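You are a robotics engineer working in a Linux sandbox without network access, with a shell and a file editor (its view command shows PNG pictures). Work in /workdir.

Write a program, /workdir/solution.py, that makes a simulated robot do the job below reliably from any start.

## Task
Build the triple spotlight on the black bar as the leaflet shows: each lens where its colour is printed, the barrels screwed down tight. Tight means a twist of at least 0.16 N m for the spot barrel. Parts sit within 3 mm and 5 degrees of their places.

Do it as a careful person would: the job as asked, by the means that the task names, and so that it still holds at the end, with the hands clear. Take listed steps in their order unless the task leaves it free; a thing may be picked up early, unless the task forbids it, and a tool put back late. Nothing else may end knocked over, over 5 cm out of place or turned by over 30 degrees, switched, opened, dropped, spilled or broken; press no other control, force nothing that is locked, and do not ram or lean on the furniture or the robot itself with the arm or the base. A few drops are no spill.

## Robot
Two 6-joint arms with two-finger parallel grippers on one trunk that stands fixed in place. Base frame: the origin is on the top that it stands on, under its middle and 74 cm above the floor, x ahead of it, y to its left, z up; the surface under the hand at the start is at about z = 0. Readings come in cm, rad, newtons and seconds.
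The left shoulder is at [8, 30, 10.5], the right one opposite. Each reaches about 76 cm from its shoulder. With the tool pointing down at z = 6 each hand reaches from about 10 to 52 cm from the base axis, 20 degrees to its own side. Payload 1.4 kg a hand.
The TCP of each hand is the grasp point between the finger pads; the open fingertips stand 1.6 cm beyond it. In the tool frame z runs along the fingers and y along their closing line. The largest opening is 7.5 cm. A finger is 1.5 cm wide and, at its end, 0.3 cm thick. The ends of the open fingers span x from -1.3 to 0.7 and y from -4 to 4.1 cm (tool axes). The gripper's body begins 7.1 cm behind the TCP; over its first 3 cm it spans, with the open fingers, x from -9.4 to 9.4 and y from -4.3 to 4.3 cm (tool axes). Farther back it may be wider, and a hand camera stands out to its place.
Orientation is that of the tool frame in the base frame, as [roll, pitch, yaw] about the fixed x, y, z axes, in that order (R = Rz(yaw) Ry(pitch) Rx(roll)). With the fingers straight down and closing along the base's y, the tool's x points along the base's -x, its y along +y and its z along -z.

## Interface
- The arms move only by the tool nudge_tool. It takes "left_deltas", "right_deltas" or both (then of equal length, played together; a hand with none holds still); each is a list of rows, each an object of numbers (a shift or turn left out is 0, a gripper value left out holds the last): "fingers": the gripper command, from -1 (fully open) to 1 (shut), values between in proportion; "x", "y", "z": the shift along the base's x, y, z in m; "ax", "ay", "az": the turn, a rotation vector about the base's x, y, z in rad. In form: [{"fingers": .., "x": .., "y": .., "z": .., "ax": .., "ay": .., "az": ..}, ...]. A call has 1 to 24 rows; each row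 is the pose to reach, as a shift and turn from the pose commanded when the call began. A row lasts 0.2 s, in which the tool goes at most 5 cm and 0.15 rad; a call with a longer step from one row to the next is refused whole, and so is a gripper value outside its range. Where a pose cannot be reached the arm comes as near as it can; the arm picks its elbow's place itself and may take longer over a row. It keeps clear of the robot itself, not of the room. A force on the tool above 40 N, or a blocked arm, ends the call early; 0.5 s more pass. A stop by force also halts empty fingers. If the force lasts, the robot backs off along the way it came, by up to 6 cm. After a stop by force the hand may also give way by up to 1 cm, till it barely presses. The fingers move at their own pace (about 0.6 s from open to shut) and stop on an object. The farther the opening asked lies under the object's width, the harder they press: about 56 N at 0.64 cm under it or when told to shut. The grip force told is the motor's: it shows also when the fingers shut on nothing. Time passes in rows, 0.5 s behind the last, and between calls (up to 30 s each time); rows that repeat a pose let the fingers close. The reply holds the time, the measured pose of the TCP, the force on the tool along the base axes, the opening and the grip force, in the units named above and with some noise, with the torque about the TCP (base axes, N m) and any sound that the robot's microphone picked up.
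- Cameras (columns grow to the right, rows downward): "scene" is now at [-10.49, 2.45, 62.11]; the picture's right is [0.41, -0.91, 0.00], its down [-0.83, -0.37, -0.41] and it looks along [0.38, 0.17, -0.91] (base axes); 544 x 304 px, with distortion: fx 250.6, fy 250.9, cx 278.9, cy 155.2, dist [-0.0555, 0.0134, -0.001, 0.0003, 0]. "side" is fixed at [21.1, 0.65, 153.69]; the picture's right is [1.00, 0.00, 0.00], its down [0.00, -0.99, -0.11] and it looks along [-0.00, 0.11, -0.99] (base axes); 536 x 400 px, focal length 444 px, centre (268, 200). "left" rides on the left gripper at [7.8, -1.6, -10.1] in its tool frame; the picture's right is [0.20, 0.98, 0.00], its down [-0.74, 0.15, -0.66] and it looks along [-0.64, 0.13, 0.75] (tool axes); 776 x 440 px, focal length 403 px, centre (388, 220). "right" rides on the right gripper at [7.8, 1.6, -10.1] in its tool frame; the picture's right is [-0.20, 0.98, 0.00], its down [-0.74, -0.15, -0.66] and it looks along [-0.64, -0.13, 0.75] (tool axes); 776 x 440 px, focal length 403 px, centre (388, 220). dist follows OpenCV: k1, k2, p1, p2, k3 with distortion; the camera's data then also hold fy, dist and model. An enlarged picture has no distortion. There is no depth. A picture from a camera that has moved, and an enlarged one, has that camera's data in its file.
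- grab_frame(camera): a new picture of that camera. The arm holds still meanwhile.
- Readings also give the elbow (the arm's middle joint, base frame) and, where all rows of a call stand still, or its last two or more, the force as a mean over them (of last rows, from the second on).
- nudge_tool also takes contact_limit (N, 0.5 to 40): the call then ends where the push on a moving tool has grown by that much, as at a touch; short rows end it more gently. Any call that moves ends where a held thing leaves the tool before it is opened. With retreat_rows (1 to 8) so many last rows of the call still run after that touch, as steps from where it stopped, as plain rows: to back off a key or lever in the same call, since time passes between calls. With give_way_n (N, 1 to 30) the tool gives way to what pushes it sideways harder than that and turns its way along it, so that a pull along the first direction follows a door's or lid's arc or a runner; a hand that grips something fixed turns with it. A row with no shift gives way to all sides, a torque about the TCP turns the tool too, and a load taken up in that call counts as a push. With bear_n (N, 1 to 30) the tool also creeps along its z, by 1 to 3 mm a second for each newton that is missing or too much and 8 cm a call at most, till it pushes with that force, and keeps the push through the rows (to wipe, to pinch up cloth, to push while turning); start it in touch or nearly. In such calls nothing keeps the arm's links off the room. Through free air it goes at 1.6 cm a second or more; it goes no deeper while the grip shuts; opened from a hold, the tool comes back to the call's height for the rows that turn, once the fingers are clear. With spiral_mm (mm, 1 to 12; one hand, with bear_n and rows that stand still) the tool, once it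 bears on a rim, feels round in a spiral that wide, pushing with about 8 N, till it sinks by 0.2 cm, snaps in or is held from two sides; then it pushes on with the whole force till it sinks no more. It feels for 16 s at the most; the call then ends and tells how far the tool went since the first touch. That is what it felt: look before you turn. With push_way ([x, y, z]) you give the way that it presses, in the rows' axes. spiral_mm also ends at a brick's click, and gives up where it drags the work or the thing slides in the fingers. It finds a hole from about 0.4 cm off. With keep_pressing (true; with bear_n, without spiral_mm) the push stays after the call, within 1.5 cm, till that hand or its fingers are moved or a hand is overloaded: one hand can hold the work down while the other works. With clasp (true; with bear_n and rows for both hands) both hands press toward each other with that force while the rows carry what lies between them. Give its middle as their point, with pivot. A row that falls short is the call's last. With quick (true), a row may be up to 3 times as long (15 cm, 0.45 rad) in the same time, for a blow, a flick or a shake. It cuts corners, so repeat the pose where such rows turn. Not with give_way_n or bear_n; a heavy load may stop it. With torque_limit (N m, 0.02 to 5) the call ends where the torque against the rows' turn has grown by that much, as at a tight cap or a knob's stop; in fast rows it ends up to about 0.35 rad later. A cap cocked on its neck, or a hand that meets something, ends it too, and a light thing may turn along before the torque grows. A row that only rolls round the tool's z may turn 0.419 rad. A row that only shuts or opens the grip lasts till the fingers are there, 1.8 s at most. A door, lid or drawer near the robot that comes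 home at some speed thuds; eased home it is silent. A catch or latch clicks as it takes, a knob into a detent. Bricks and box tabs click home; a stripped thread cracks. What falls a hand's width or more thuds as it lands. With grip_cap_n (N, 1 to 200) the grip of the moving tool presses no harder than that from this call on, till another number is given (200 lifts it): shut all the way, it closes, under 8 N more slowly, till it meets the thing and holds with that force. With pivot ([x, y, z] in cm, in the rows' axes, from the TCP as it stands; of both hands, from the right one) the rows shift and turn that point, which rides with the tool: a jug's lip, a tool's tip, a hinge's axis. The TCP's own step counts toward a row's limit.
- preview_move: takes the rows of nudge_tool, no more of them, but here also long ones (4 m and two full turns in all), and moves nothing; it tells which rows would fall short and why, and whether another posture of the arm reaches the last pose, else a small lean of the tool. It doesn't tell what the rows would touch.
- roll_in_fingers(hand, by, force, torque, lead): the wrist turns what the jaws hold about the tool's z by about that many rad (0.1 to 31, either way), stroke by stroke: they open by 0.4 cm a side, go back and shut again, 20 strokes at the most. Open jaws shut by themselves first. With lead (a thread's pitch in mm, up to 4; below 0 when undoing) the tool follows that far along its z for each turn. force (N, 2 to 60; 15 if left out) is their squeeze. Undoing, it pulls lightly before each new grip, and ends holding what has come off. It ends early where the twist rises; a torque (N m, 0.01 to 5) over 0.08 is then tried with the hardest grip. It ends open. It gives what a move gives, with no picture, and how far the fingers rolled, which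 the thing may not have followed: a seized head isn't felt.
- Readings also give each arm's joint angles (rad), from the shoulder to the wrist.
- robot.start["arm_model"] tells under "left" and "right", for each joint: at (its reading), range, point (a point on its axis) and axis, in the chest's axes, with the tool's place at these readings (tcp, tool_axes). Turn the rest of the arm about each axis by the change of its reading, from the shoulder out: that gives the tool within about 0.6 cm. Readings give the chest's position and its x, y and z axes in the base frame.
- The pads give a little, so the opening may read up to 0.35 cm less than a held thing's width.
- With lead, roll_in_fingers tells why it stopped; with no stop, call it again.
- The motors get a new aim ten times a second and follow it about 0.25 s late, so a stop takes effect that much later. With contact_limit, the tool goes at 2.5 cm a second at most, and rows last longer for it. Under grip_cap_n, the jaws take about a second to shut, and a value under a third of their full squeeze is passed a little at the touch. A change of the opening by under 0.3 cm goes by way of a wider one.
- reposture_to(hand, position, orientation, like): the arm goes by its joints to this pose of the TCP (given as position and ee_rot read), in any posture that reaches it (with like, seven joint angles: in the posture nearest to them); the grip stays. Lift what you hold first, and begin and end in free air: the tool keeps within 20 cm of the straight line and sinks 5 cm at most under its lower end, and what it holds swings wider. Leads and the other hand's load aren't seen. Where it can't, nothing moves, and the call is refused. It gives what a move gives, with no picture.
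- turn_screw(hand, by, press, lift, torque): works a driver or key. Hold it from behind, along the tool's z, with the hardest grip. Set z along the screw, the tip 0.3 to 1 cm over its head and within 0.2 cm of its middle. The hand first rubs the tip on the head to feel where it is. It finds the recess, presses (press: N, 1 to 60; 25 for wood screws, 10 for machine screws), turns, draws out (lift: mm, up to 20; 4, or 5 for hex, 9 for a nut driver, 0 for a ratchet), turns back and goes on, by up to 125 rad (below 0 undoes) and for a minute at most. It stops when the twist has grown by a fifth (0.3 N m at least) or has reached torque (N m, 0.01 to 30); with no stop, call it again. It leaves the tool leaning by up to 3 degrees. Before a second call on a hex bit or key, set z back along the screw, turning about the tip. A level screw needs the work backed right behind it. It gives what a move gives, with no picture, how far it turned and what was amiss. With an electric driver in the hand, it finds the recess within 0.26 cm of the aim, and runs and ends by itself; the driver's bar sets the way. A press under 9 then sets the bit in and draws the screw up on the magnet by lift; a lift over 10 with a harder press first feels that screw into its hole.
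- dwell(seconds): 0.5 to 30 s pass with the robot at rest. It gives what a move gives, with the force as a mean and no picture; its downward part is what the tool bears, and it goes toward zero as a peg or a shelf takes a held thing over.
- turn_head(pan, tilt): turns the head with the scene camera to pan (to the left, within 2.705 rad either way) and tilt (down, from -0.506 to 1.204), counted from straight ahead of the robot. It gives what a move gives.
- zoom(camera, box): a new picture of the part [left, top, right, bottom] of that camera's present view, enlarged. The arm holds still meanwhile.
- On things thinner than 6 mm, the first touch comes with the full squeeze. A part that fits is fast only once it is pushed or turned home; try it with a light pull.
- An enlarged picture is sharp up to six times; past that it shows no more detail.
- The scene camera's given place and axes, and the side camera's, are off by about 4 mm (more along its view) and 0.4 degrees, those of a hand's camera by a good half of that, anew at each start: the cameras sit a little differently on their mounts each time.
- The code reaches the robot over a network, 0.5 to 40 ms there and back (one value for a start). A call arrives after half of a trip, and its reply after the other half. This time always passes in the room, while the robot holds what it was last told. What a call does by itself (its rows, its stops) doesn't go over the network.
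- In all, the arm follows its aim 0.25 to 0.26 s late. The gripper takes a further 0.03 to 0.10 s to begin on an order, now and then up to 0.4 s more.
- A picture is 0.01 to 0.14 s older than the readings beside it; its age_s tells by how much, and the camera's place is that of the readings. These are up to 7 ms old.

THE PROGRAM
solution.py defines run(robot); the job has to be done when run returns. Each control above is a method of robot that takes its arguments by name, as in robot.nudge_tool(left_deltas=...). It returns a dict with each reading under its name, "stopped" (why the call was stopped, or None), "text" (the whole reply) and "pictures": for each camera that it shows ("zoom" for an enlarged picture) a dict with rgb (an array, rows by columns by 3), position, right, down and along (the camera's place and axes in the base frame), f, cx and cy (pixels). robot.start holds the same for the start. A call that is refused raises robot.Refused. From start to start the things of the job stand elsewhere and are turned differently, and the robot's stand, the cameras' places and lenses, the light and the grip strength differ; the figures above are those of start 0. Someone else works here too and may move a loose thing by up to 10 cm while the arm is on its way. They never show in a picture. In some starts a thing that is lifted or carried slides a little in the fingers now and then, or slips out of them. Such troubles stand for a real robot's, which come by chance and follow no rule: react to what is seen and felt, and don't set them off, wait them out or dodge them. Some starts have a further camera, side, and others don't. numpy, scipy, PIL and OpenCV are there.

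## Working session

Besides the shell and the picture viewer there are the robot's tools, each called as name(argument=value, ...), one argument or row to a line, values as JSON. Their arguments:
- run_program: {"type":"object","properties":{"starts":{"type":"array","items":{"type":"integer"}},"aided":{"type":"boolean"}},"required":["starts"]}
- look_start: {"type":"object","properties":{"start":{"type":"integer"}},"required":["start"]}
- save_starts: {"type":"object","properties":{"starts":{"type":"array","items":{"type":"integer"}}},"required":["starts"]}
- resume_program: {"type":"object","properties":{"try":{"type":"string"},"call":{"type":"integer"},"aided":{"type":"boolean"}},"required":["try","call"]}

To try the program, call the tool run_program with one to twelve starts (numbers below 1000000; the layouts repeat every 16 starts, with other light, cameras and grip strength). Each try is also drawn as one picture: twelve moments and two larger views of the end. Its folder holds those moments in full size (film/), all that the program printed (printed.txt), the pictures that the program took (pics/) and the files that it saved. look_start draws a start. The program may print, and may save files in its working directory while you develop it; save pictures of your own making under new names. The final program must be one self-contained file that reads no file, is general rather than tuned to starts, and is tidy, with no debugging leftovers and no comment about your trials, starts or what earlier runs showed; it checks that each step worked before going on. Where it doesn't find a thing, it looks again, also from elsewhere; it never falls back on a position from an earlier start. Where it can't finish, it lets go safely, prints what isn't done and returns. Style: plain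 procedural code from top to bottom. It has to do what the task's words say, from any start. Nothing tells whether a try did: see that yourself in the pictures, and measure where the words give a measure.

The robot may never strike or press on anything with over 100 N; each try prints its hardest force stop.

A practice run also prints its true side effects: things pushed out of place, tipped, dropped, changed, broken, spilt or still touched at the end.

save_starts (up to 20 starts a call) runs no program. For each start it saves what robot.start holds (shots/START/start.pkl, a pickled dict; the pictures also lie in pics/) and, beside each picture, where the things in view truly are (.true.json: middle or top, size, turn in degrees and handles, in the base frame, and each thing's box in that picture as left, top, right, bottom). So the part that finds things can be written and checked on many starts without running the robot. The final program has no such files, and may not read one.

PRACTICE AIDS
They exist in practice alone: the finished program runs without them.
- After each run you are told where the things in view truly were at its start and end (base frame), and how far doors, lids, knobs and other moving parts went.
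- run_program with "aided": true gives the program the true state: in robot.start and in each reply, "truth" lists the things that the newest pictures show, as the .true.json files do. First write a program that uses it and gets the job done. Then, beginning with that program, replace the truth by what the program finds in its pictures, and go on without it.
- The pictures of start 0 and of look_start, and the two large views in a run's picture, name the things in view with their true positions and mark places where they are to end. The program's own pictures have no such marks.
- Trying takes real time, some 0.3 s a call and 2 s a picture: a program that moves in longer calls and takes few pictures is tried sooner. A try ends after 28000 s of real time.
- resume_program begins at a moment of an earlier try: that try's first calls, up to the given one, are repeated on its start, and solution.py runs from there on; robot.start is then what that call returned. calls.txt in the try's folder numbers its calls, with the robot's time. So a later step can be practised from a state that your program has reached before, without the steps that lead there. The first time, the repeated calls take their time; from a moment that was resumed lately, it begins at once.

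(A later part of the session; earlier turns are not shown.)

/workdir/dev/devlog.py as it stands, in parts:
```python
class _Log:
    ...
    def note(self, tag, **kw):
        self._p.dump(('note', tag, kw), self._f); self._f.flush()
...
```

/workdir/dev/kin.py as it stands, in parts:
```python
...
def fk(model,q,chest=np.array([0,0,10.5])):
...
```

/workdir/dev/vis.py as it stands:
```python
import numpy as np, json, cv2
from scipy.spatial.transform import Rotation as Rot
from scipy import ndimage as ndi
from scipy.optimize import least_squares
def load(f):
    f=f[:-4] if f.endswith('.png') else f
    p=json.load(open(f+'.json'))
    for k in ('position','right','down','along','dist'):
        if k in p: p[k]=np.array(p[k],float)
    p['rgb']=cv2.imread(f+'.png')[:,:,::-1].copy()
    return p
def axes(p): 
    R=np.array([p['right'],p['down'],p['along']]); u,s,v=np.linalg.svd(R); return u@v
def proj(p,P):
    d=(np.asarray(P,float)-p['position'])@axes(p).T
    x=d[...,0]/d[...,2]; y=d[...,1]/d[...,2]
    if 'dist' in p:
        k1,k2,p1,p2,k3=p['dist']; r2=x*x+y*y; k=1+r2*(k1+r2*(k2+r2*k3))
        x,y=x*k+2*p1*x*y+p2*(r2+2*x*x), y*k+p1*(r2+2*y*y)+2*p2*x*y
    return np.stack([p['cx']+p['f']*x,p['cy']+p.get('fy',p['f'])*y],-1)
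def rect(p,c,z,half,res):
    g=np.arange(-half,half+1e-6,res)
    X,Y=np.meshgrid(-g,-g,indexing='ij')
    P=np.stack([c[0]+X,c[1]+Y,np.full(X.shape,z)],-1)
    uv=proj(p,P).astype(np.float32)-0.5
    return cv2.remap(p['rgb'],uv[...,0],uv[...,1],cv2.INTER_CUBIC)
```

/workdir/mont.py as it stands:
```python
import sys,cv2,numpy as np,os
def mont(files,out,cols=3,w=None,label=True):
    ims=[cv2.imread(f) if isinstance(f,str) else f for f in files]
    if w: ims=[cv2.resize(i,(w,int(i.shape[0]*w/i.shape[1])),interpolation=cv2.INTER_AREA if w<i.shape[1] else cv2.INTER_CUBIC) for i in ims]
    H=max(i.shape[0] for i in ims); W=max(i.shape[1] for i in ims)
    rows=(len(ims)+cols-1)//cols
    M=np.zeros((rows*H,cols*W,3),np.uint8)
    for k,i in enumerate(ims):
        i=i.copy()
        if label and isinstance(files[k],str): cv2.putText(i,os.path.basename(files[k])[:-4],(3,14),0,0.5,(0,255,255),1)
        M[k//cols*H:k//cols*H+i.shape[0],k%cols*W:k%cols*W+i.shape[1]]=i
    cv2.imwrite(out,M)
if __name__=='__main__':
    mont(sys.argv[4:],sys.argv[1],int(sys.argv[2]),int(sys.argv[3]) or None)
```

```bash
cd /workdir; head -c 5000 runs/005_start9/printed.txt
```

```text
 t 1.2 P [36.6  29.12 15.87] dP [ 0.6   0.12 -1.13] dR [-1.18  0.11  0.21] F [0.0, 1.1, -1.1] T [-0.02, -0.07, -0.03] w 7.49 0.1 None
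 t 1.9 P [36.48 28.93 15.91] dP [ 0.48 -0.07 -1.09] dR [-1.01  0.4  -0.2 ] F [2.1, 1.1, -0.3] T [-0.05, -0.08, -0.01] w 7.49 0.0 None
time: 1.9
left_position: [36.48, 28.93, 15.91]
left_ee_rot: [-3.124, -0.007, 3.138]
left_force: [2.1, 1.1, -0.3]
left_wrist_torque: [-0.05, -0.08, -0.01]
left_grip_width: 7.49
left_gripper_force: 0.0
left_joint angles: [0.023, 0.316, 0.0, 1.325, 1.508, 1.553, 0.019]
left_elbow: [16.19, 29.79, 35.61]
right_position: [40.0, -29.29, 12.33]
right_ee_rot: [3.124, -0.002, 3.133]
right_force: [-0.3, 0.9, 0.1]
right_wrist_torque: [-0.01, 0.03, -0.01]
right_grip_width: 7.49
right_gripper_force: 0.1
right_joint angles: [0.01, 0.442, 0.0, 1.29, 1.412, 1.553, 0.019]
right_elbow: [19.32, -29.9, 34.42]
chest position: [-0.01, -0.03, 10.51]
chest axes: [[1.0, 0.0, 0.0], [0.0, 1.0, 0.0], [0.0, 0.0, 1.0]]
head pan, tilt: [0.077, 0.967]
 t 2.9 P [34.77 19.63 16.17] dP [ 0.77 -0.37 -0.83] dR [-0.72  0.13 -2.5 ] F [2.2, -1.0, 0.7] T [-0.03, -0.06, -0.03] w 7.49 0.1 None
time: 2.9
left_position: [34.77, 19.63, 16.17]
left_ee_rot: [-3.129, -0.002, 3.098]
left_force: [2.2, -1.0, 0.7]
left_wrist_torque: [-0.03, -0.06, -0.03]
left_grip_width: 7.49
left_gripper_force: 0.1
left_joint angles: [0.304, 0.305, 0.0, 1.325, 1.51, 1.559, 0.258]
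left_elbow: [15.49, 27.0, 35.71]
right_position: [40.0, -29.29, 12.33]
right_ee_rot: [3.124, -0.002, 3.133]
right_force: [-0.6, -0.1, 0.3]
right_wrist_torque: [0.01, 0.0, 0.03]
right_grip_width: 7.49
right_gripper_force: 0.1
right_joint angles: [0.01, 0.442, 0.0, 1.29, 1.412, 1.553, 0.019]
right_elbow: [19.32, -29.9, 34.42]
chest position: [-0.01, -0.03, 10.51]
chest axes: [[1.0, 0.0, 0.0], [0.0, 1.0, 0.0], [0.0, 0.0, 1.0]]
head pan, tilt: [0.077, 0.967]
[30, 25, 20] it found no way there; nothing moved
{'stopped': None, 'text': 'left hand would fall short: row 1, 2 (row 1: joint 4 at its end (1 is at the shoulder); short by 8.8 cm and 0.0 rad; no clear posture reaches the last pose from here)', 'left hand would fall short': 'row 1, 2 (row 1: joint 4 at its end (1 is at the shoulder); short by 8.8 cm and 0.0 rad; no clear posture reaches the last pose from here)', 'truth': [{'name': 'ceiling bar', 'centre': [33.2, 6.1, 1.7], 'size': [31.0, 8.5, 3.4], 'yaw': 90.0, 'tilt': 0, 'foot_top_z': [0.0, 3.4]}, {'name': 'heat sink', 'centre': [13.3, 10.8, 1.8], 'size': [4.2, 4.2, 3.6], 'yaw': -142.0, 'tilt': 0, 'foot_top_z': [0.0, 3.6]}, {'name': 'led module', 'centre': [42.4, 35.0, 0.6], 'size': [4.0, 4.0, 1.2], 'yaw': -67.0, 'tilt': 0, 'foot_top_z': [0.0, 1.2]}, {'name': 'reflector cup', 'centre': [19.3, 19.5, 1.2], 'size': [4.4, 4.4, 2.3], 'yaw': 18.0, 'tilt': 0, 'foot_top_z': [0.0, 2.3]}, {'name': 'amber lens', 'centre': [43.7, -11.9, 0.6], 'size': [4.4, 4.4, 1.2], 'yaw': -137.0, 'tilt': 0, 'foot_top_z': [0.0, 1.2]}, {'name': 'heat sink', 'centre': [19.4, 52.1, 1.8], 'size': [4.2, 4.2, 3.6], 'yaw': 160.0, 'tilt': 0, 'foot_top_z': [0.0, 3.6]}, {'name': 'led module', 'centre': [34.3, 46.4, 0.6], 'size': [4.0, 4.0, 1.2], 'yaw': 169.0, 'tilt': 0, 'foot_top_z': [0.0, 1.2]}, {'name':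 'reflector cup', 'centre': [19.3, 33.3, 1.2], 'size': [4.4, 4.4, 2.3], 'yaw': -142.0, 'tilt': 0, 'foot_top_z': [0.0, 2.3]}, {'name': 'white lens', 'centre': [39.3, -46.7, 0.6], 'size': [4.4, 4.4, 1.2], 'yaw': -99.0, 'tilt': 0, 'foot_top_z': [0.0, 1.2]}, {'name': 'heat sink', 'centre': [22.4, 7.5, 1.8], 'size': [4.2, 4.2, 3.6], 'yaw': 4.0, 'tilt': 0, 'foot_top_z': [0.0, 3.6]}, {'name': 'led module', 'centre': [51.2, 41.2, 0.6], 'size': [4.0, 4.0, 1.2], 'yaw': -107.0, 'tilt': 0, 'foot_top_z': [0.0, 1.2]}, {'name': 'reflector cup', 'centre': [63.0, 32.1, 1.2], 'size': [4.4, 4.4, 2.3], 'yaw': 144.0, 'tilt': 0, 'foot_top_z': [0.0, 2.3]}, {'name': 'blue lens', 'centre': [20.9, -16.8, 0.6], 'size': [4.4, 4.4, 1.2], 'yaw': 111.0, 'tilt': 0, 'foot_top_z': [0.0, 1.2]}, {'name': 'spot barrel', 'centre': [10.6, -4.4, 3.5], 'size': [5.6, 5.6, 7.0], 'yaw': 28.0, 'tilt': 0, 'foot_top_z': [0.0, 7.0]}, {'name': 'spot barrel', 'centre': [44.6, -36.3, 3.5], 'size': [5.6, 5.6, 7.0], 'yaw': -141.0, 'tilt': 0, 'foot_top_z': [0.0, 7.0]}, {'name': 'spot barrel', 'centre': [20.6, -41.0, 3.5], 'size': [5.6, 5.6, 7.0], 'yaw': -60.0, 'tilt': 0, 'foot_top_z': [0.0, 7.0]}], 'pictures': {}}
 t 4.5 P [30.36  8.27 12.72] dP [-0.64  0.27  0.72] dR [-0.6   0.7  -1.46] F [0.0, 1.4, 1.1] T [0.01, 0.05, -0.03] w 7.49 0.1 None
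 t 98.8 P [29.66 10.83 16.23] dP [-0.44 -0.18 -0.25] dR [-0.02  2.32  0.68] F [1.3, -2.2, 2.2] T [-0.04, 0.1, 0.01] w 7.49 0.0 None
 t 100.0 P [35.74 10.63 10.94] dP [ 0.13 -0.42 -0.08] dR [-1.73 -1.12  0.85] F [-2.9, 2.7, -1.7] T [-0.12, -0.03, 0.03] w 7.49 0.2 None
 t 101.5 P [31.22 12.07 13.85] dP [ 0.17  0.26 -0.4 ] dR [ 1.88 -0.19 -2.25] F [2.8, -1.5, 1.4] T [0.08, -0.03, 0.0] w 7.49 0.0 None
 t 104.2 P [30.39  9.36 13.93] dP [-0.36  0.63 -0.95] dR [2.22 2.21 2.62] F [1.2, -1.4, 0.
```

```bash
cd /workdir; cat >> dev/vis.py <<'EOF'
import pickle
def readlog(f):
    out=[]
    with open(f,'rb') as fh:
        while True:
            try: out.append(pickle.load(fh))
            except (EOFError,pickle.UnpicklingError): break
    return out
def pic(r,k=None):
    k=k or list(r['pictures'])[0]
    p=dict(r['pictures'][k]); p['rgb']=cv2.imdecode(p['rgb'],1)[:,:,::-1].copy(); return p
EOF
cat > dev/a1.py <<'EOF'
import sys; sys.path.insert(0,'dev'); sys.path.insert(0,'.')
from vis import *
from kin import fk
np.set_printoptions(linewidth=200,suppress=True,precision=3)
L=readlog('runs/005_start9/log.pkl')
m=L[0][2]['arm_model']['left']
def ik(P,R,q0):
    q0=np.array(q0); idx=[0,1,3,4,5,6]
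    def f(x):
        q=q0.copy(); q[idx]=x; p,r=fk(m,q,np.array([-0.01,-0.03,10.51])); return np.r_[p-P,20*Rot.from_matrix(r@R.T).as_rotvec()]
    return least_squares(f,q0[idx]).x
last=None
for n,kw,r in L:
    if n=='nudge_tool': last=r
    if n=='note' and r['ax']<3:
        q=np.array(last['left_joint angles']); qc=ik(r['P'],r['R'],q)
        print(r['ax'],r['k'],np.array(last['left_position']),((q[[0,1,3,4,5,6]]-qc)*1000).round(0),q[[0,1,3,4,5,6]],last['left_force'])
EOF
python3 dev/a1.py
```

```text
0 1 [30.46  8.2  12.68] [  2. -22.   6.  20. -16. -11.] [0.641 0.351 1.407 1.388 1.555 0.628] [-2.4, 0.8, -0.1]
0 2 [30.49  8.21 12.48] [  4. -20.  11.  18. -16.  -9.] [0.641 0.358 1.405 1.388 1.555 0.628] [-2.3, 1.4, -0.1]
0 3 [30.55  8.24 12.4 ] [  5. -22.  18.  17. -16.  -6.] [0.639 0.361 1.405 1.388 1.555 0.628] [-2.4, 2.2, -0.8]
0 4 [30.6   8.24 12.32] [  5. -23.  23.  15. -16.  -4.] [0.637 0.365 1.403 1.388 1.555 0.628] [-2.8, 2.4, -1.2]
0 5 [30.76  8.1  12.35] [  7. -23.  22.  13. -16.  -2.] [0.637 0.37  1.395 1.388 1.555 0.628] [-3.6, 2.3, -2.5]
0 6 [30.86  8.14 12.28] [  8. -24.  27.  11. -16.   1.] [0.635 0.374 1.393 1.388 1.555 0.628] [-3.1, 2.2, -1.7]
0 7 [31.15  8.   12.33] [  9. -21.  20.   8. -16.   3.] [0.634 0.382 1.379 1.388 1.555 0.628] [-2.9, 2.0, -2.1]
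0 8 [31.36  8.03 12.29] [  5. -21.  23.   6. -16.   5.] [0.628 0.387 1.374 1.388 1.555 0.628] [-4.3, 2.1, -2.3]
0 9 [31.42  7.97 12.31] [  8. -27.  24.   4. -16.   8.] [0.628 0.387 1.368 1.388 1.555 0.628] [-4.0, 1.4, -2.2]
0 10 [31.67  7.92 12.25] [  9. -23.  23.   3. -16.   9.] [0.627 0.396 1.36  1.389 1.555 0.627] [-2.5, 3.0, -1.9]
0 9 [31.67  7.91 12.26] [  7. -18.  16.   4. -16.   8.] [0.627 0.396 1.36  1.388 1.555 0.628] [-2.2, 1.0, -1.4]
0 8 [31.65  7.88 12.27] [  5. -12.   9.   6. -16.   5.] [0.628 0.396 1.36  1.388 1.555 0.628] [-1.9, 1.1, -0.7]
0 7 [31.64  7.87 12.27] [  3.  -7.   2.   8. -16.   3.] [0.628 0.396 1.361 1.388 1.555 0.628] [0.0, 0.2, -0.3]
0 6 [31.63  7.86 12.28] [  1.  -2.  -5.  11. -16.   1.] [0.628 0.396 1.361 1.388 1.555 0.628] [0.8, -0.5, -0.1]
0 5 [31.59  7.82 12.28] [  0.   1. -12.  13. -16.  -2.] [0.63  0.394 1.361 1.388 1.555 0.628] [0.8, 0.1, 0.4]
0 4 [31.53  7.84 12.24] [ -2.   6. -17.  15. -16.  -4.] [0.63  0.394 1.363 1.388 1.555 0.628] [1.7, -1.0, 1.5]
0 3 [31.46  7.88 12.18] [ -2.  11. -20.  17. -16.  -6.] [0.632 0.394 1.367 1.388 1.555 0.628] [1.8, -1.3, 1.4]
0 2 [31.21  8.03 11.9 ] [ -5.  16. -13.  18. -16.  -9.] [0.632 0.394 1.381 1.388 1.555 0.628] [2.2, -2.2, 2.2]
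0 1 [31.12  8.1  11.83] [ -7.  20. -17.  18. -16. -11.] [0.632 0.393 1.384 1.386 1.555 0.628] [2.5, -1.3, 1.0]
0 0 [30.9   8.16 11.63] [ -8.  25. -13.  20. -16. -14.] [0.634 0.393 1.395 1.386 1.555 0.628] [3.1, -2.3, 1.3]
0 -1 [30.77  8.2  11.54] [ -9.  30. -14.  22. -16. -16.] [0.635 0.393 1.4   1.386 1.555 0.628] [3.9, -1.4, 1.3]
0 -2 [30.72  8.15 11.54] [ -9.  35. -21.  24. -16. -17.] [0.637 0.393 1.4   1.386 1.555 0.63 ] [4.1, -1.9, 0.3]
0 -3 [30.49  8.15 11.48] [ -7.  34. -20.  26. -16. -15.] [0.642 0.387 1.408 1.386 1.555 0.634] [3.9, -1.9, 1.2]
0 -4 [30.32  8.09 11.5 ] [ -5.  34. -19.  23. -16. -15.] [0.646 0.382 1.415 1.382 1.555 0.637] [3.7, -1.7, 1.6]
0 -5 [30.15  8.14 11.53] [ -6.  31. -17.  24. -16. -13.] [0.648 0.375 1.424 1.381 1.555 0.641] [3.8, -2.4, 1.8]
0 -6 [29.97  8.06 11.5 ] [ -6.  33. -19.  24. -16. -13.] [0.651 0.372 1.429 1.379 1.555 0.644] [3.3, -1.4, 1.3]
0 -7 [29.91  8.13 11.52] [ -8.  34. -19.  26. -16. -15.] [0.651 0.368 1.435 1.379 1.555 0.644] [4.1, -1.6, 1.1]
0 -8 [29.72  8.05 11.52] [ -6.  36. -20.  25. -16. -14.] [0.656 0.365 1.44  1.377 1.555 0.648] [4.2, -2.6, 1.8]
0 -9 [29.51  8.13 11.47] [ -6.  32. -15.  22. -16. -15.] [0.658 0.356 1.452 1.372 1.555 0.649] [3.7, -2.2, 1.1]
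0 -10 [29.35  8.06 11.55] [ -4.  31. -17.  23. -16. -13.] [0.663 0.351 1.456 1.372 1.555 0.654] [3.7, -3.1, 1.5]
0 -9 [29.35  8.06 11.54] [ -1.  27. -10.  22. -16. -10.] [0.663 0.351 1.457 1.372 1.555 0.654] [2.7, -2.1, 0.3]
0 -8 [29.38  8.09 11.54] [ -1.  22.  -4.  20. -16.  -8.] [0.661 0.351 1.456 1.372 1.555 0.654] [1.3, -1.6, 0.0]
0 -7 [29.42  8.12 11.54] [  1.  17.   2.  19. -16.  -5.] [0.66  0.351 1.456 1.372 1.555 0.654] [2.0, -0.5, 1.1]
0 -6 [29.44  8.13 11.54] [  3.  12.   8.  17. -16.  -3.] [0.66  0.351 1.456 1.372 1.555 0.654] [1.3, 0.1, 0.5]
0 -5 [29.48  8.17 11.56] [  4.   9.  15.  15. -16.  -1.] [0.658 0.353 1.456 1.372 1.555 0.653] [0.1, 0.7, -1.5]
0 -4 [29.49  8.17 11.56] [  7.   5.  20.  13. -16.   1.] [0.658 0.353 1.454 1.372 1.555 0.653] [-1.7, 1.4, -1.0]
0 -3 [29.61  8.11 11.65] [  9.  -0.  21.  12. -14.   4.] [0.658 0.353 1.449 1.372 1.557 0.653] [-1.4, 0.4, -1.6]
0 -2 [29.77  7.99 11.81] [ 10.  -5.  19.  12. -14.   6.] [0.656 0.353 1.44  1.374 1.557 0.653] [-2.7, 0.6, -1.8]
0 -1 [29.96  7.95 11.96] [ 10. -10.  19.  10. -14.   9.] [0.654 0.353 1.433 1.374 1.557 0.653] [-1.9, 1.0, -1.3]
0 0 [30.04  7.91 12.06] [ 12. -14.  21.   8. -14.  11.] [0.654 0.354 1.429 1.374 1.557 0.653] [-2.7, 3.0, -0.8]
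1 1 [30.17  8.   12.05] [ 11. -10.  15.   8. -14.  13.] [0.649 0.354 1.428 1.372 1.557 0.651] [-2.3, 1.5, -2.0]
1 2 [30.28  8.16 12.07] [  9.  -7.  10.   9. -14.  13.] [0.644 0.354 1.428 1.372 1.557 0.648] [-2.8, 0.4, -0.6]
1 3 [30.35  8.25 12.07] [  9.  -3.   5.  10. -14.  12.] [0.641 0.354 1.428 1.372 1.557 0.644] [-2.2, 0.0, -1.5]
1 4 [30.42  8.31 12.06] [  9.   1.   0.  12. -14.  13.] [0.637 0.354 1.428 1.372 1.557 0.641] [0.3, -0.3, 0.1]
1 5 [30.53  8.48 12.06] [  9.   3.  -4.  13. -14.  12.] [0.634 0.353 1.429 1.372 1.557 0.637] [0.7, -1.4, 0.3]
1 6 [30.6   8.55 12.05] [  8.   7.  -8.  14. -14.  12.] [0.63  0.353 1.429 1.372 1.557 0.634] [0.9, -1.3, 1.1]
1 7 [30.64  8.69 12.07] [  9.  10. -13.  15. -14.  12.] [0.627 0.353 1.429 1.372 1.557 0.63 ] [0.8, -1.3, 1.5]
1 8 [30.64  8.77 11.97] [ 10.  14. -14.  17. -14.  12.] [0.625 0.353 1.433 1.372 1.557 0.627] [2.1, -2.4, 1.4]
1 9 [30.61  8.99 11.83] [  9.  17. -12.  18. -14.  12.] [0.62  0.353 1.44  1.372 1.557 0.623] [2.1, -2.4, 1.0]
1 10 [30.59  9.18 11.77] [  8.  21. -11.  19. -14.  12.] [0.616 0.353 1.445 1.372 1.557 0.62 ] [2.4, -2.4, 1.5]
1 9 [30.59  9.18 11.77] [  5.  17.  -7.  18. -14.   7.] [0.616 0.353 1.445 1.372 1.557 0.618] [2.5, -1.6, 1.6]
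1 8 [30.56  9.14 11.78] [  3.  14.  -2.  17. -14.   3.] [0.618 0.353 1.445 1.372 1.557 0.618] [1.8, -1.5, 0.1]
1 7 [30.57  9.1  11.78] [ -0.  10.   1.  15. -14.   2.] [0.618 0.353 1.443 1.372 1.557 0.62 ] [-0.5, -0.8, 0.7]
1 6 [30.5   9.05 11.77] [ -1.   7.   6.  14. -14.  -2.] [0.621 0.353 1.443 1.372 1.557 0.62 ] [1.2, 0.1, -0.5]
1 5 [30.49  9.03 11.77] [ -4.   3.  10.  13. -14.  -5.] [0.621 0.353 1.443 1.372 1.557 0.62 ] [-0.6, 0.3, 1.0]
1 4 [30.48  9.01 11.78] [ -5.  -0.  15.  12. -14.  -8.] [0.623 0.353 1.443 1.372 1.557 0.62 ] [-1.6, 1.2, -1.5]
1 3 [30.42  8.89 11.78] [ -5.  -4.  20.  10. -14. -12.] [0.627 0.353 1.443 1.372 1.557 0.62 ] [-1.5, 2.1, -1.1]
1 2 [30.37  8.83 11.77] [ -7.  -8.  24.   9. -14. -14.] [0.628 0.353 1.442 1.372 1.557 0.621] [-1.0, 2.0, -2.0]
1 1 [30.37  8.6  11.9 ] [ -4. -11.  25.   8. -14. -13.] [0.634 0.353 1.438 1.372 1.557 0.625] [-1.6, 1.8, -1.8]
1 0 [30.48  8.39 12.08] [ -5. -15.  20.   6. -14. -14.] [0.637 0.353 1.428 1.372 1.557 0.628] [-2.8, 2.8, -1.0]
1 -1 [30.54  8.27 12.17] [ -6. -18.  19.   5. -14. -15.] [0.639 0.354 1.422 1.372 1.557 0.63 ] [-2.2, 2.2, -1.1]
1 -2 [30.51  8.1  12.26] [ -6. -22.  22.   3. -14. -13.] [0.642 0.354 1.419 1.372 1.557 0.635] [-2.7, 2.7, -1.6]
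1 -3 [30.48  7.97 12.27] [ -5. -23.  23.   2. -14. -12.] [0.646 0.356 1.415 1.372 1.557 0.639] [-3.1, 2.1, -1.8]
1 -4 [30.49  7.83 12.25] [ -6. -25.  25.   1. -14. -13.] [0.649 0.358 1.412 1.372 1.557 0.642] [-3.0, 2.4, -2.1]
1 -5 [30.49  7.69 12.23] [ -7. -26.  26.  -1. -14. -14.] [0.651 0.361 1.408 1.372 1.557 0.644] [-4.3, 3.2, -1.8]
1 -6 [30.53  7.47 12.2 ] [ -5. -23.  25.  -2. -14. -13.] [0.656 0.368 1.401 1.372 1.557 0.648] [-2.1, 2.5, -1.9]
1 -7 [30.58  7.37 12.19] [ -6. -23.  25.  -2. -14. -15.] [0.658 0.372 1.396 1.374 1.557 0.649] [-2.3, 2.5, -1.8]
1 -8 [30.72  7.17 12.26] [ -7. -23.  22.  -4. -14. -16.] [0.66  0.375 1.388 1.374 1.557 0.651] [-1.9, 2.9, -1.8]
1 -9 [30.78  6.97 12.23] [ -7. -20.  19.  -5. -14. -16.] [0.663 0.382 1.379 1.374 1.557 0.654] [-2.4, 2.2, -1.6]
1 -10 [30.73  6.84 12.23] [ -7. -24.  23.  -7. -14. -16.] [0.667 0.382 1.377 1.374 1.557 0.658] [-2.5, 3.6, -1.6]
1 -9 [30.74  6.84 12.23] [ -3. -20.  17.  -5. -14. -12.] [0.667 0.382 1.377 1.374 1.557 0.658] [-2.1, 2.5, -0.5]
1 -8 [30.76  6.85 12.23] [ -2. -16.  11.  -4. -14.  -9.] [0.665 0.382 1.377 1.374 1.557 0.658] [-2.0, 2.1, -0.6]
1 -7 [30.79  6.88 12.25] [  1. -13.   6.  -2. -14.  -6.] [0.665 0.382 1.377 1.374 1.557 0.658] [-1.1, 1.3, -1.0]
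1 -6 [30.8   6.9  12.26] [  2.  -9.   1.  -0. -14.  -3.] [0.663 0.382 1.377 1.374 1.557 0.658] [-0.8, 1.3, -0.6]
1 -5 [30.84  6.95 12.24] [  3.  -5.  -3.  -1. -14.   0.] [0.661 0.382 1.379 1.372 1.557 0.658] [0.5, 0.4, 0.6]
1 -4 [30.87  6.98 12.24] [  6.  -1.  -8.   1. -14.   3.] [0.661 0.382 1.379 1.372 1.557 0.658] [0.4, -0.4, 0.3]
1 -3 [30.81  7.06 12.13] [  9.   3. -10.   2. -14.   5.] [0.66  0.382 1.382 1.372 1.557 0.656] [1.7, -1.1, 1.9]
1 -2 [30.81  7.09 12.12] [ 12.   6. -13.   3. -14.   8.] [0.66  0.382 1.384 1.372 1.557 0.656] [1.2, -1.2, 1.9]
1 -1 [30.75  7.37 11.95] [  9.  10. -10.   5. -12.  11.] [0.654 0.382 1.393 1.372 1.559 0.656] [1.8, -2.1, 1.4]
1 0 [30.77  7.53 11.86] [  7.  14. -10.   6. -12.  11.] [0.649 0.382 1.398 1.372 1.559 0.653] [1.2, -2.7, 1.5]
2 1 [30.77  7.55 11.87] [  7.  14.  -3.   0. -12.   9.] [0.649 0.382 1.398 1.372 1.559 0.651] [1.5, -0.8, 0.8]
2 2 [30.76  7.57 11.87] [  7.  13.   1.  -4. -12.   9.] [0.649 0.382 1.396 1.374 1.559 0.651] [0.3, 0.0, -0.8]
2 3 [30.75  7.58 11.88] [  7.  13.   7. -10. -12.   9.] [0.649 0.382 1.396 1.374 1.559 0.651] [-0.8, -0.7, -0.8]
2 4 [30.75  7.61 11.9 ] [  7.  13.  14. -15. -12.   9.] [0.649 0.382 1.396 1.375 1.559 0.651] [-0.9, -0.4, -0.8]
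2 5 [30.75  7.62 11.91] [  7.  12.  20. -19. -12.   9.] [0.649 0.382 1.396 1.377 1.559 0.651] [-1.9, -0.1, -2.8]
2 6 [30.82  7.57 12.05] [  7.  12.  20. -23. -12.   9.] [0.649 0.382 1.389 1.379 1.559 0.651] [-1.1, 0.3, -0.8]
2 7 [30.85  7.57 12.25] [  7.  11.  19. -22. -12.   9.] [0.649 0.382 1.382 1.386 1.559 0.651] [-0.7, -0.5, -2.1]
2 8 [30.84  7.57 12.34] [  7.  11.  23. -25. -12.   9.] [0.649 0.382 1.379 1.389 1.559 0.651] [-1.5, 0.1, -1.8]
2 9 [30.86  7.57 12.51] [  7.  10.  23. -26. -12.   9.] [0.649 0.382 1.372 1.395 1.559 0.651] [-2.3, 0.0, -1.6]
2 10 [30.88  7.55 12.71] [  6.  10.  21. -26. -12.   9.] [0.648 0.382 1.363 1.401 1.559 0.651] [-1.5, -0.4, -1.5]
2 9 [30.9   7.53 12.81] [  6.  10.   9. -16. -12.   9.] [0.648 0.382 1.358 1.405 1.559 0.651] [-1.9, 0.6, -0.8]
2 8 [30.93  7.52 12.81] [  6.   9.   4. -11. -12.   9.] [0.648 0.38  1.36  1.403 1.559 0.651] [-0.7, -1.0, 0.4]
2 7 [30.94  7.5  12.8 ] [  7.   9.  -3.  -7. -12.   9.] [0.649 0.38  1.36  1.401 1.559 0.651] [0.8, -0.9, 1.4]
2 6 [30.96  7.51 12.79] [  6.  10.  -9.  -1. -12.   9.] [0.648 0.38  1.36  1.401 1.559 0.651] [1.3, -0.4, 0.5]
2 5 [30.95  7.51 12.76] [  6.  10. -16.   4. -12.   9.] [0.648 0.38  1.36  1.4   1.559 0.651] [1.5, -0.9, 1.3]
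2 4 [30.82  7.58 12.63] [  6.  11. -15.  10. -12.   9.] [0.648 0.38  1.367 1.4   1.559 0.651] [1.7, -2.1, 1.7]
2 3 [30.8   7.61 12.59] [  6.  11. -21.  16. -12.   9.] [0.648 0.38  1.368 1.4   1.559 0.651] [1.4, -1.4, 1.6]
2 2 [30.59  7.8  12.33] [  6.  11. -13.  22. -12.   9.] [0.648 0.38  1.382 1.4   1.559 0.651] [2.2, -1.9, 2.0]
2 1 [30.52  7.83 12.11] [  6.  12. -10.  23. -12.   9.] [0.648 0.38  1.391 1.395 1.559 0.651] [2.9, -2.3, 1.7]
2 0 [30.58  7.81 12.04] [  6.  12. -15.  25. -12.   9.] [0.648 0.38  1.393 1.391 1.559 0.651] [2.0, -1.9, 0.9]
2 -1 [30.5   7.86 11.83] [  6.  12. -11.  24. -12.   9.] [0.648 0.38  1.403 1.384 1.559 0.651] [1.9, -1.3, 1.1]
2 -2 [30.57  7.81 11.71] [  6.  12. -13.  21. -12.   9.] [0.648 0.38  1.407 1.375 1.559 0.651] [1.7, -2.1, 1.3]
2 -3 [30.53  7.84 11.52] [  6.  12. -11.  22. -12.   9.] [0.648 0.38  1.415 1.37  1.559 0.651] [1.9, -1.4, 1.7]
2 -4 [30.54  7.85 11.34] [  6.  12. -10.  21. -12.   9.] [0.648 0.38  1.422 1.363 1.559 0.651] [2.1, -2.1, 0.7]
2 -5 [30.58  7.82 11.32] [  6.  13. -16.  24. -12.   9.] [0.648 0.38  1.422 1.36  1.559 0.651] [1.9, -0.8, 1.3]
2 -6 [30.55  7.82 11.13] [  6.  12. -13.  24. -12.   9.] [0.648 0.379 1.431 1.354 1.559 0.651] [1.6, -0.8, 1.2]
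2 -7 [30.5   7.87 10.9 ] [  6.  12.  -8.  22. -12.   9.] [0.648 0.379 1.442 1.346 1.559 0.651] [2.3, -2.4, 2.0]
2 -8 [30.53  7.88 10.75] [  6.  11.  -9.  22. -12.   9.] [0.648 0.379 1.447 1.34  1.559 0.651] [1.6, -2.4, 1.5]
2 -9 [30.58  7.82 10.69] [  6.  11. -13.  23. -12.   9.] [0.648 0.379 1.449 1.335 1.559 0.651] [1.5, -1.7, 1.4]
2 -10 [30.62  7.81 10.59] [  6.  11. -16.  24. -12.   9.] [0.648 0.379 1.452 1.33  1.559 0.651] [1.4, -2.2, 1.3]
2 -9 [30.64  7.8  10.55] [  6.  11.  -8.  16. -12.   9.] [0.648 0.379 1.454 1.328 1.559 0.651] [2.4, -1.1, 1.0]
2 -8 [30.64  7.8  10.55] [  6.  11.  -2.  10. -12.   9.] [0.648 0.379 1.454 1.328 1.559 0.651] [1.9, -1.1, 0.8]
2 -7 [30.64  7.81 10.56] [  6.  12.   2.   4. -12.   9.] [0.648 0.379 1.452 1.328 1.559 0.651] [1.2, -0.9, -0.1]
2 -6 [30.65  7.84 10.56] [  4.  12.   8.   0. -12.   7.] [0.646 0.379 1.452 1.33  1.559 0.649] [-0.5, -0.7, 0.6]
2 -5 [30.64  7.85 10.58] [  4.  12.  14.  -6. -12.   7.] [0.646 0.379 1.452 1.33  1.559 0.649] [-0.6, -0.7, -0.9]
2 -4 [30.63  7.86 10.59] [  4.  11.  20. -10. -12.   7.] [0.646 0.379 1.452 1.332 1.559 0.649] [-0.5, 1.0, -1.2]
2 -3 [30.71  7.81 10.74] [  4.  11.  21. -15. -12.   6.] [0.646 0.379 1.447 1.333 1.559 0.648] [-1.6, -0.6, -1.7]
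2 -2 [30.81  7.72 10.85] [  4.  11.  20. -21. -12.   7.] [0.646 0.379 1.44  1.333 1.559 0.649] [-1.4, -0.1, -1.0]
2 -1 [30.89  7.7  10.95] [  4.  11.  22. -27. -12.   6.] [0.646 0.379 1.436 1.333 1.559 0.648] [-1.6, 1.5, -2.1]
2 0 [30.93  7.63 11.22] [  4.  11.  18. -24. -12.   6.] [0.646 0.379 1.426 1.342 1.559 0.648] [-1.2, 1.1, -1.5]
```

```bash
cd /workdir; cat > dev/trk.py <<'EOF'
import numpy as np, cv2
from scipy.spatial.transform import Rotation as Rot
from scipy import ndimage as ndi
def rv(v): return Rot.from_rotvec(v).as_matrix()
def T4(R=np.eye(3),p=(0,0,0)):
    T=np.eye(4); T[:3,:3]=R; T[:3,3]=p; return T
def camT(p):
    u,s,v=np.linalg.svd(np.array([p['right'],p['down'],p['along']]).T); return T4(u@v,p['position'])
def pix(p,C): return np.stack([p['cx']+p['f']*C[...,0]/C[...,2],p['cy']+p['f']*C[...,1]/C[...,2]],-1)
def ring(r,z,n=60,c=(0,0)):
    a=np.arange(n)*2*np.pi/n
    return np.c_[c[0]+r*np.cos(a),c[1]+r*np.sin(a),np.full(n,z)],np.c_[-np.sin(a),np.cos(a),np.zeros(n)]
def line(a,b,n):
    a=np.array(a,float);b=np.array(b,float); s=(np.arange(n)+.5)/n
    return a+s[:,None]*(b-a),np.tile((b-a)/np.linalg.norm(b-a),(n,1))
def join(L): return np.vstack([l[0] for l in L]),np.vstack([l[1] for l in L])
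def rectangle(cx,cy,hx,hy,z,n,m=0.85):
    return join([line((cx-hx*m,cy-hy,z),(cx+hx*m,cy-hy,z),n),line((cx+hx,cy-hy*m,z),(cx+hx,cy+hy*m,z),n),line((cx+hx*m,cy+hy,z),(cx-hx*m,cy+hy,z),n),line((cx-hx,cy+hy*m,z),(cx-hx,cy-hy*m,z),n)])
def sample(img,uv):
    return cv2.remap(img,uv[...,0].astype(np.float32)-0.5,uv[...,1].astype(np.float32)-0.5,cv2.INTER_LINEAR,borderMode=cv2.BORDER_REPLICATE)
def fit(p,T,X,D,reach=(12,8,5,3,2,2),blur=1.0,ret=False):
    img=cv2.GaussianBlur(np.sqrt(p['rgb'].astype(np.float32)),(0,0),blur); H,W=img.shape[:2]
    for L in reach:
      for it in range(2):
        C=X@T[:3,:3].T+T[:3,3]; uv=pix(p,C); t=pix(p,C+0.01*D@T[:3,:3].T)-uv
        t/=np.linalg.norm(t,axis=1)[:,None]; n=np.c_[t[:,1],-t[:,0]]
        s=np.arange(-L-1,L+1.01,0.5)
        prof=sum(sample(img,uv[:,None]+s[None,:,None]*n[:,None]+k*t[:,None]) for k in (-1.5,0,1.5))/3
        g=np.linalg.norm(prof[:,2:]-prof[:,:-2],axis=2); s=s[1:-1]
        pk=(g[:,1:-1]>=g[:,2:])&(g[:,1:-1]>g[:,:-2])
        sc=np.where(pk,np.sqrt(g[:,1:-1])*np.exp(-0.5*(s[1:-1]/L)**2),0); k=sc.argmax(1)+1; i=np.arange(len(k))
        a,b,c=g[i,k-1],g[i,k],g[i,k+1]; d=s[k]+0.25*(a-c)/np.minimum(a-2*b+c,-1e-9)
        w=np.clip(b/0.4,0,1)**2*(sc.max(1)>0)*(uv[:,0]>3)*(uv[:,0]<W-3)*(uv[:,1]>3)*(uv[:,1]<H-3)
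        G=np.c_[n[:,0],n[:,1],-(n[:,0]*C[:,0]+n[:,1]*C[:,1])/C[:,2]]*p['f']/C[:,2:]
        c0=C.mean(0); J=np.c_[G,np.cross(C-c0,G)]; x=np.zeros(6)
        for _ in range(5):
            e=d-J@x; ww=w/(1+(e/(0.2*L))**2)**2
            x=np.linalg.solve(J.T@(J*ww[:,None])+np.eye(6)*1e-1,J.T@(ww*d))
        R=rv(x[3:]); T=T4(R,c0-R@c0+x[:3])@T
    if ret: return T,uv,n,d-J@x,ww
    return T
EOF
cat > dev/a2.py <<'EOF'
import sys; sys.path.insert(0,'dev'); sys.path.insert(0,'.')
from vis import readlog,pic
from trk import *
from mont import mont
import pickle
np.set_printoptions(linewidth=200,suppress=True,precision=2)
L=readlog('runs/005_start9/log.pkl')
B=T4(rv([0,0,np.radians(90)]),(33.2,6.1,0))
X,D=join([ring(2.35,3.4,40,(k,0)) for k in (-10,0,10)]+[rectangle(k,0,1.55,1.05,3.4,8) for k in (-10,0,10)])
out=[];ims=[]
for n,kw,r in L:
    if n=='note': note=r
    if n=='nudge_tool': last=r
    if n=='grab_frame':
        p=pic(r); Tc=camT(p); T0=np.linalg.inv(Tc)@B
        img=cv2.GaussianBlur(np.sqrt(p['rgb'].astype(np.float32)),(0,0),2)
        y=(img[...,0]+img[...,1])/2-img[...,2]
        Xo,_=join([ring(2.8,3.4,40,(k,0)) for k in (-10,0,10)]); Xi,_=join([ring(2.05,3.4,40,(k,0)) for k in (-10,0,10)]); Xp,_=join([ring(.5,3.4,40,(k,0)) for k in (-10,0,10)])
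        best=(-1e9,)
        for a in np.radians(np.arange(-6,6.1,1.5)):
          for dx in np.arange(-2,2.1,.25):
            for dy in np.arange(-2,2.1,.25):
                T=T0@T4(rv([0,0,a]),(dx,dy,0)); f=lambda X: sample(y,pix(p,X@T[:3,:3].T+T[:3,3])[None]).mean()
                s=f(Xi)-0.5*f(Xo)-0.5*f(Xp)
                if s>best[0]: best=(s,T)
        T,uv,nn,e,w=fit(p,best[1],X,D,ret=True)
        true=B@np.linalg.inv(T)   # true camera pose
        tool=T4(Rot.from_euler('xyz',r['left_ee_rot']).as_matrix(),r['left_position']) if 'left_position' in r else T4(Rot.from_euler('xyz',last['left_ee_rot']).as_matrix(),last['left_position'])
        tt=true@np.linalg.inv(Tc)@tool
        print(note['ax'],note['k'],tool[:3,3],tt[:3,3]-tool[:3,3],np.degrees(Rot.from_matrix(tt[:3,:3]@tool[:3,:3].T).as_rotvec()),round(w.sum()),np.sqrt((w*e*e).sum()/w.sum()).round(2))
        out.append((note,last['left_joint angles'],tool,tt,w.sum()))
        im=p['rgb'][:,:,::-1].copy()
        for q,ww in zip(uv,w): cv2.circle(im,(int(q[0]),int(q[1])),1,(0,255,0) if ww>.3 else (0,0,255),-1)
        ims.append(im)
pickle.dump(out,open('dev/cal1.pkl','wb'))
mont(ims[58:70],'pics/a.png',3,640)
print(list(r.keys()))
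EOF
python3 dev/a2.py
```

```text
0 2 [30.49  8.21 12.48] [-0.18 -0.32 -0.35] [-0.6  -2.91  0.49] 115 0.2
0 4 [30.6   8.24 12.32] [-0.25 -0.37 -0.34] [-0.61 -2.94  0.37] 118 0.19
0 6 [30.86  8.14 12.28] [-0.23 -0.4  -0.31] [-0.52 -2.88  0.44] 120 0.18
0 8 [31.36  8.03 12.29] [-0.24 -0.33 -0.33] [-0.7  -2.84  0.38] 121 0.19
0 10 [31.67  7.92 12.25] [-0.2  -0.37 -0.3 ] [-0.73 -2.88  0.39] 123 0.19
0 8 [31.65  7.88 12.27] [-0.14 -0.38 -0.3 ] [-0.56 -2.75  0.52] 122 0.19
0 6 [31.63  7.86 12.28] [-0.1  -0.29 -0.31] [-0.74 -2.8   0.52] 121 0.19
0 4 [31.53  7.84 12.24] [-0.08 -0.25 -0.33] [-0.69 -2.77  0.62] 124 0.19
0 2 [31.21  8.03 11.9 ] [-0.04 -0.24 -0.36] [-0.64 -2.81  0.64] 121 0.19
0 0 [30.9   8.16 11.63] [-0.03 -0.21 -0.41] [-0.62 -2.92  0.62] 113 0.2
0 -2 [30.72  8.15 11.54] [-0.01 -0.26 -0.4 ] [-0.42 -2.68  0.7 ] 114 0.19
0 -4 [30.32  8.09 11.5 ] [-0.02 -0.27 -0.4 ] [-0.37 -2.6   0.72] 115 0.19
0 -6 [29.97  8.06 11.5 ] [-0.04 -0.28 -0.42] [-0.38 -2.62  0.72] 113 0.19
0 -8 [29.72  8.05 11.52] [ 0.   -0.3  -0.43] [-0.42 -2.47  0.72] 109 0.2
0 -10 [29.35  8.06 11.55] [-0.04 -0.24 -0.42] [-0.49 -2.55  0.68] 112 0.19
0 -8 [29.38  8.09 11.54] [-0.09 -0.24 -0.43] [-0.6  -2.72  0.57] 114 0.19
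0 -6 [29.44  8.13 11.54] [-0.13 -0.3  -0.44] [-0.52 -2.72  0.51] 113 0.19
0 -4 [29.49  8.17 11.56] [-0.15 -0.37 -0.41] [-0.43 -2.56  0.48] 111 0.19
0 -2 [29.77  7.99 11.81] [-0.2  -0.35 -0.4 ] [-0.69 -2.8   0.33] 115 0.19
0 0 [30.04  7.91 12.06] [-0.22 -0.36 -0.38] [-0.75 -2.91  0.33] 117 0.19
1 2 [30.28  8.16 12.07] [-0.19 -0.42 -0.35] [-0.53 -2.66  0.51] 115 0.19
1 4 [30.42  8.31 12.06] [-0.21 -0.37 -0.36] [-0.68 -2.95  0.4 ] 115 0.2
1 6 [30.6   8.55 12.05] [-0.2  -0.41 -0.35] [-0.54 -2.87  0.46] 116 0.19
1 8 [30.64  8.77 11.97] [-0.23 -0.36 -0.34] [-0.68 -3.    0.37] 117 0.19
1 10 [30.59  9.18 11.77] [-0.18 -0.4  -0.36] [-0.51 -2.72  0.45] 113 0.2
1 8 [30.56  9.14 11.78] [-0.13 -0.37 -0.35] [-0.48 -2.66  0.54] 115 0.19
1 6 [30.5   9.05 11.77] [-0.06 -0.28 -0.35] [-0.46 -2.74  0.71] 116 0.19
1 4 [30.48  9.01 11.78] [-0.05 -0.24 -0.36] [-0.51 -2.81  0.71] 113 0.2
1 2 [30.37  8.83 11.77] [-0.1  -0.19 -0.4 ] [-0.66 -3.1   0.61] 120 0.18
1 0 [30.48  8.39 12.08] [-0.05 -0.23 -0.35] [-0.6  -2.88  0.68] 117 0.19
1 -2 [30.51  8.1  12.26] [-0.06 -0.19 -0.34] [-0.72 -2.86  0.62] 117 0.2
1 -4 [30.49  7.83 12.25] [-0.06 -0.22 -0.32] [-0.55 -2.86  0.73] 116 0.19
1 -6 [30.53  7.47 12.2 ] [-0.07 -0.21 -0.34] [-0.74 -2.91  0.62] 121 0.19
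1 -8 [30.72  7.17 12.26] [-0.07 -0.22 -0.35] [-0.71 -2.92  0.63] 117 0.2
1 -10 [30.73  6.84 12.23] [-0.04 -0.25 -0.34] [-0.68 -2.75  0.68] 119 0.2
1 -8 [30.76  6.85 12.23] [-0.07 -0.31 -0.34] [-0.57 -2.77  0.69] 118 0.2
1 -6 [30.8   6.9  12.26] [-0.12 -0.39 -0.32] [-0.51 -2.81  0.59] 120 0.19
1 -4 [30.87  6.98 12.24] [-0.19 -0.37 -0.35] [-0.75 -2.89  0.36] 121 0.19
1 -2 [30.81  7.09 12.12] [-0.19 -0.43 -0.34] [-0.53 -2.71  0.47] 118 0.19
1 0 [30.77  7.53 11.86] [-0.2  -0.39 -0.34] [-0.61 -2.78  0.41] 116 0.2
2 2 [30.76  7.57 11.87] [-0.18 -0.4  -0.36] [-0.72 -2.78  0.38] 119 0.19
2 4 [30.75  7.61 11.9 ] [-0.1  -0.44 -0.37] [-0.69 -2.85  0.43] 114 0.2
2 6 [30.82  7.57 12.05] [-0.11 -0.45 -0.39] [-0.83 -3.01  0.4 ] 116 0.2
2 8 [30.84  7.57 12.34] [ 0.14 -0.56  0.1 ] [-1.53 -1.45  1.57] 74 0.18
2 10 [30.88  7.55 12.71] [-0.16 -0.52 -0.4 ] [-0.63 -3.    0.51] 115 0.2
2 8 [30.93  7.52 12.81] [-0.17 -0.43 -0.38] [-0.72 -2.94  0.42] 118 0.2
2 6 [30.96  7.51 12.79] [-0.17 -0.46 -0.36] [-0.51 -2.68  0.5 ] 120 0.19
2 4 [30.82  7.58 12.63] [-0.19 -0.45 -0.35] [-0.44 -2.71  0.51] 125 0.18
2 2 [30.59  7.8  12.33] [-0.2  -0.37 -0.36] [-0.58 -2.73  0.43] 113 0.2
2 0 [30.58  7.81 12.04] [-0.18 -0.34 -0.37] [-0.65 -2.8   0.39] 113 0.19
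2 -2 [30.57  7.81 11.71] [-0.16 -0.34 -0.36] [-0.63 -2.78  0.4 ] 115 0.19
2 -4 [30.54  7.85 11.34] [-0.17 -0.36 -0.37] [-0.59 -2.63  0.42] 111 0.2
2 -6 [30.55  7.82 11.13] [-0.13 -0.35 -0.36] [-0.63 -2.5   0.4 ] 109 0.19
2 -8 [30.53  7.88 10.75] [-0.14 -0.42 -0.33] [-0.43 -2.55  0.5 ] 115 0.19
2 -10 [30.62  7.81 10.59] [-0.14 -0.32 -0.37] [-0.65 -2.54  0.4 ] 112 0.19
2 -8 [30.64  7.8  10.55] [-0.12 -0.33 -0.38] [-0.66 -2.56  0.4 ] 114 0.19
2 -6 [30.65  7.84 10.56] [-0.14 -0.37 -0.39] [-0.61 -2.68  0.42] 112 0.19
2 -4 [30.63  7.86 10.59] [-0.1  -0.38 -0.4 ] [-0.7  -2.87  0.38] 109 0.19
2 -2 [30.81  7.72 10.85] [-0.07 -0.47 -0.38] [-0.58 -2.78  0.49] 112 0.19
2 0 [30.93  7.63 11.22] [-0.05 -0.4  -0.39] [-0.83 -2.85  0.4 ] 116 0.2
9 0 [29.66 10.83 16.23] [-0.35 -0.4  -0.14] [-0.65 -2.45  0.52] 107 0.19
9 1 [35.74 10.63 10.94] [ 0.16 -0.59 -0.22] [-0.58 -1.87  0.73] 66 0.17
9 2 [31.22 12.07 13.85] [-0.11 -0.06 -0.2 ] [-0.58 -3.02 -0.09] 79 0.17
9 3 [30.39  9.36 13.93] [-0.33 -0.48 -0.22] [-0.22 -2.47  1.25] 81 0.17
9 4 [34.91  8.96 14.89] [ 0.03 -0.54 -0.22] [-0.62 -2.35  0.2 ] 94 0.18
9 5 [32.23  6.66 12.11] [-0.27 -0.27 -0.2 ] [-0.52 -1.77  0.12] 118 0.18
9 6 [31.6   7.08 12.88] [-0.07 -0.52 -0.39] [-0.98 -3.23  1.01] 104 0.19
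9 7 [33.79  3.01 14.94] [ 0.06 -0.25 -0.23] [-0.48 -1.29  0.28] 62 0.14
9 8 [30.16 12.27 10.86] [-0.47 -0.44 -0.31] [-0.6  -2.05  0.79] 105 0.18
9 9 [33.55  2.51 11.52] [-0.26 -0.44 -0.15] [-0.18 -1.99  0.11] 67 0.14
9 10 [32.21  3.08 14.88] [ 1.89 -3.09  0.12] [9.59 9.63 5.  ] 27 0.18
9 11 [29.98  7.04 16.09] [-0.58 -0.63 -0.07] [-0.67 -1.53  1.01] 79 0.16
9 12 [31.32  7.44 16.81] [-0.55 -0.77 -0.01] [-0.5  -2.07  0.23] 86 0.15
9 13 [32.12  6.34 15.4 ] [-0.16 -0.16 -0.02] [-1.05 -2.53 -0.02] 84 0.18
9 14 [33.61  2.64 15.5 ] [ 0.17 -0.41 -0.27] [-0.68 -1.37  0.79] 83 0.18
9 15 [33.28 15.63 16.18] [ 0.38  0.26 -0.2 ] [-2.1  -0.81  0.08] 21 0.07
9 16 [32.4   9.2  12.47] [-0.24 -0.38 -0.33] [-0.94 -2.72  0.83] 69 0.18
9 17 [30.99  7.43 15.09] [-0.1  -0.17 -0.25] [-1.   -2.57  0.29] 65 0.2
9 18 [27.69 12.53 10.63] [-0.37 -0.48 -0.24] [-0.32 -2.12  0.68] 119 0.19
9 19 [28.67 13.56 10.97] [ 0.08 -0.11 -0.25] [-1.11 -2.79 -0.22] 90 0.16
9 20 [31.48  4.82 12.42] [ 0.02 -0.44 -0.37] [-0.92 -3.11  1.02] 120 0.18
9 21 [29.3  10.23 13.81] [-0.1  -0.03 -0.23] [-0.33 -2.54  0.43] 60 0.18
9 22 [30.68 13.78 14.28] [ 0.05 -0.21  0.24] [-0.92 -1.98  0.73] 51 0.15
9 23 [30.9  14.76 12.32] [ 0.07 -0.03  0.15] [-0.29 -1.64  0.32] 51 0.16
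['stopped', 'text', 'taken', 'truth', 'pictures']
```

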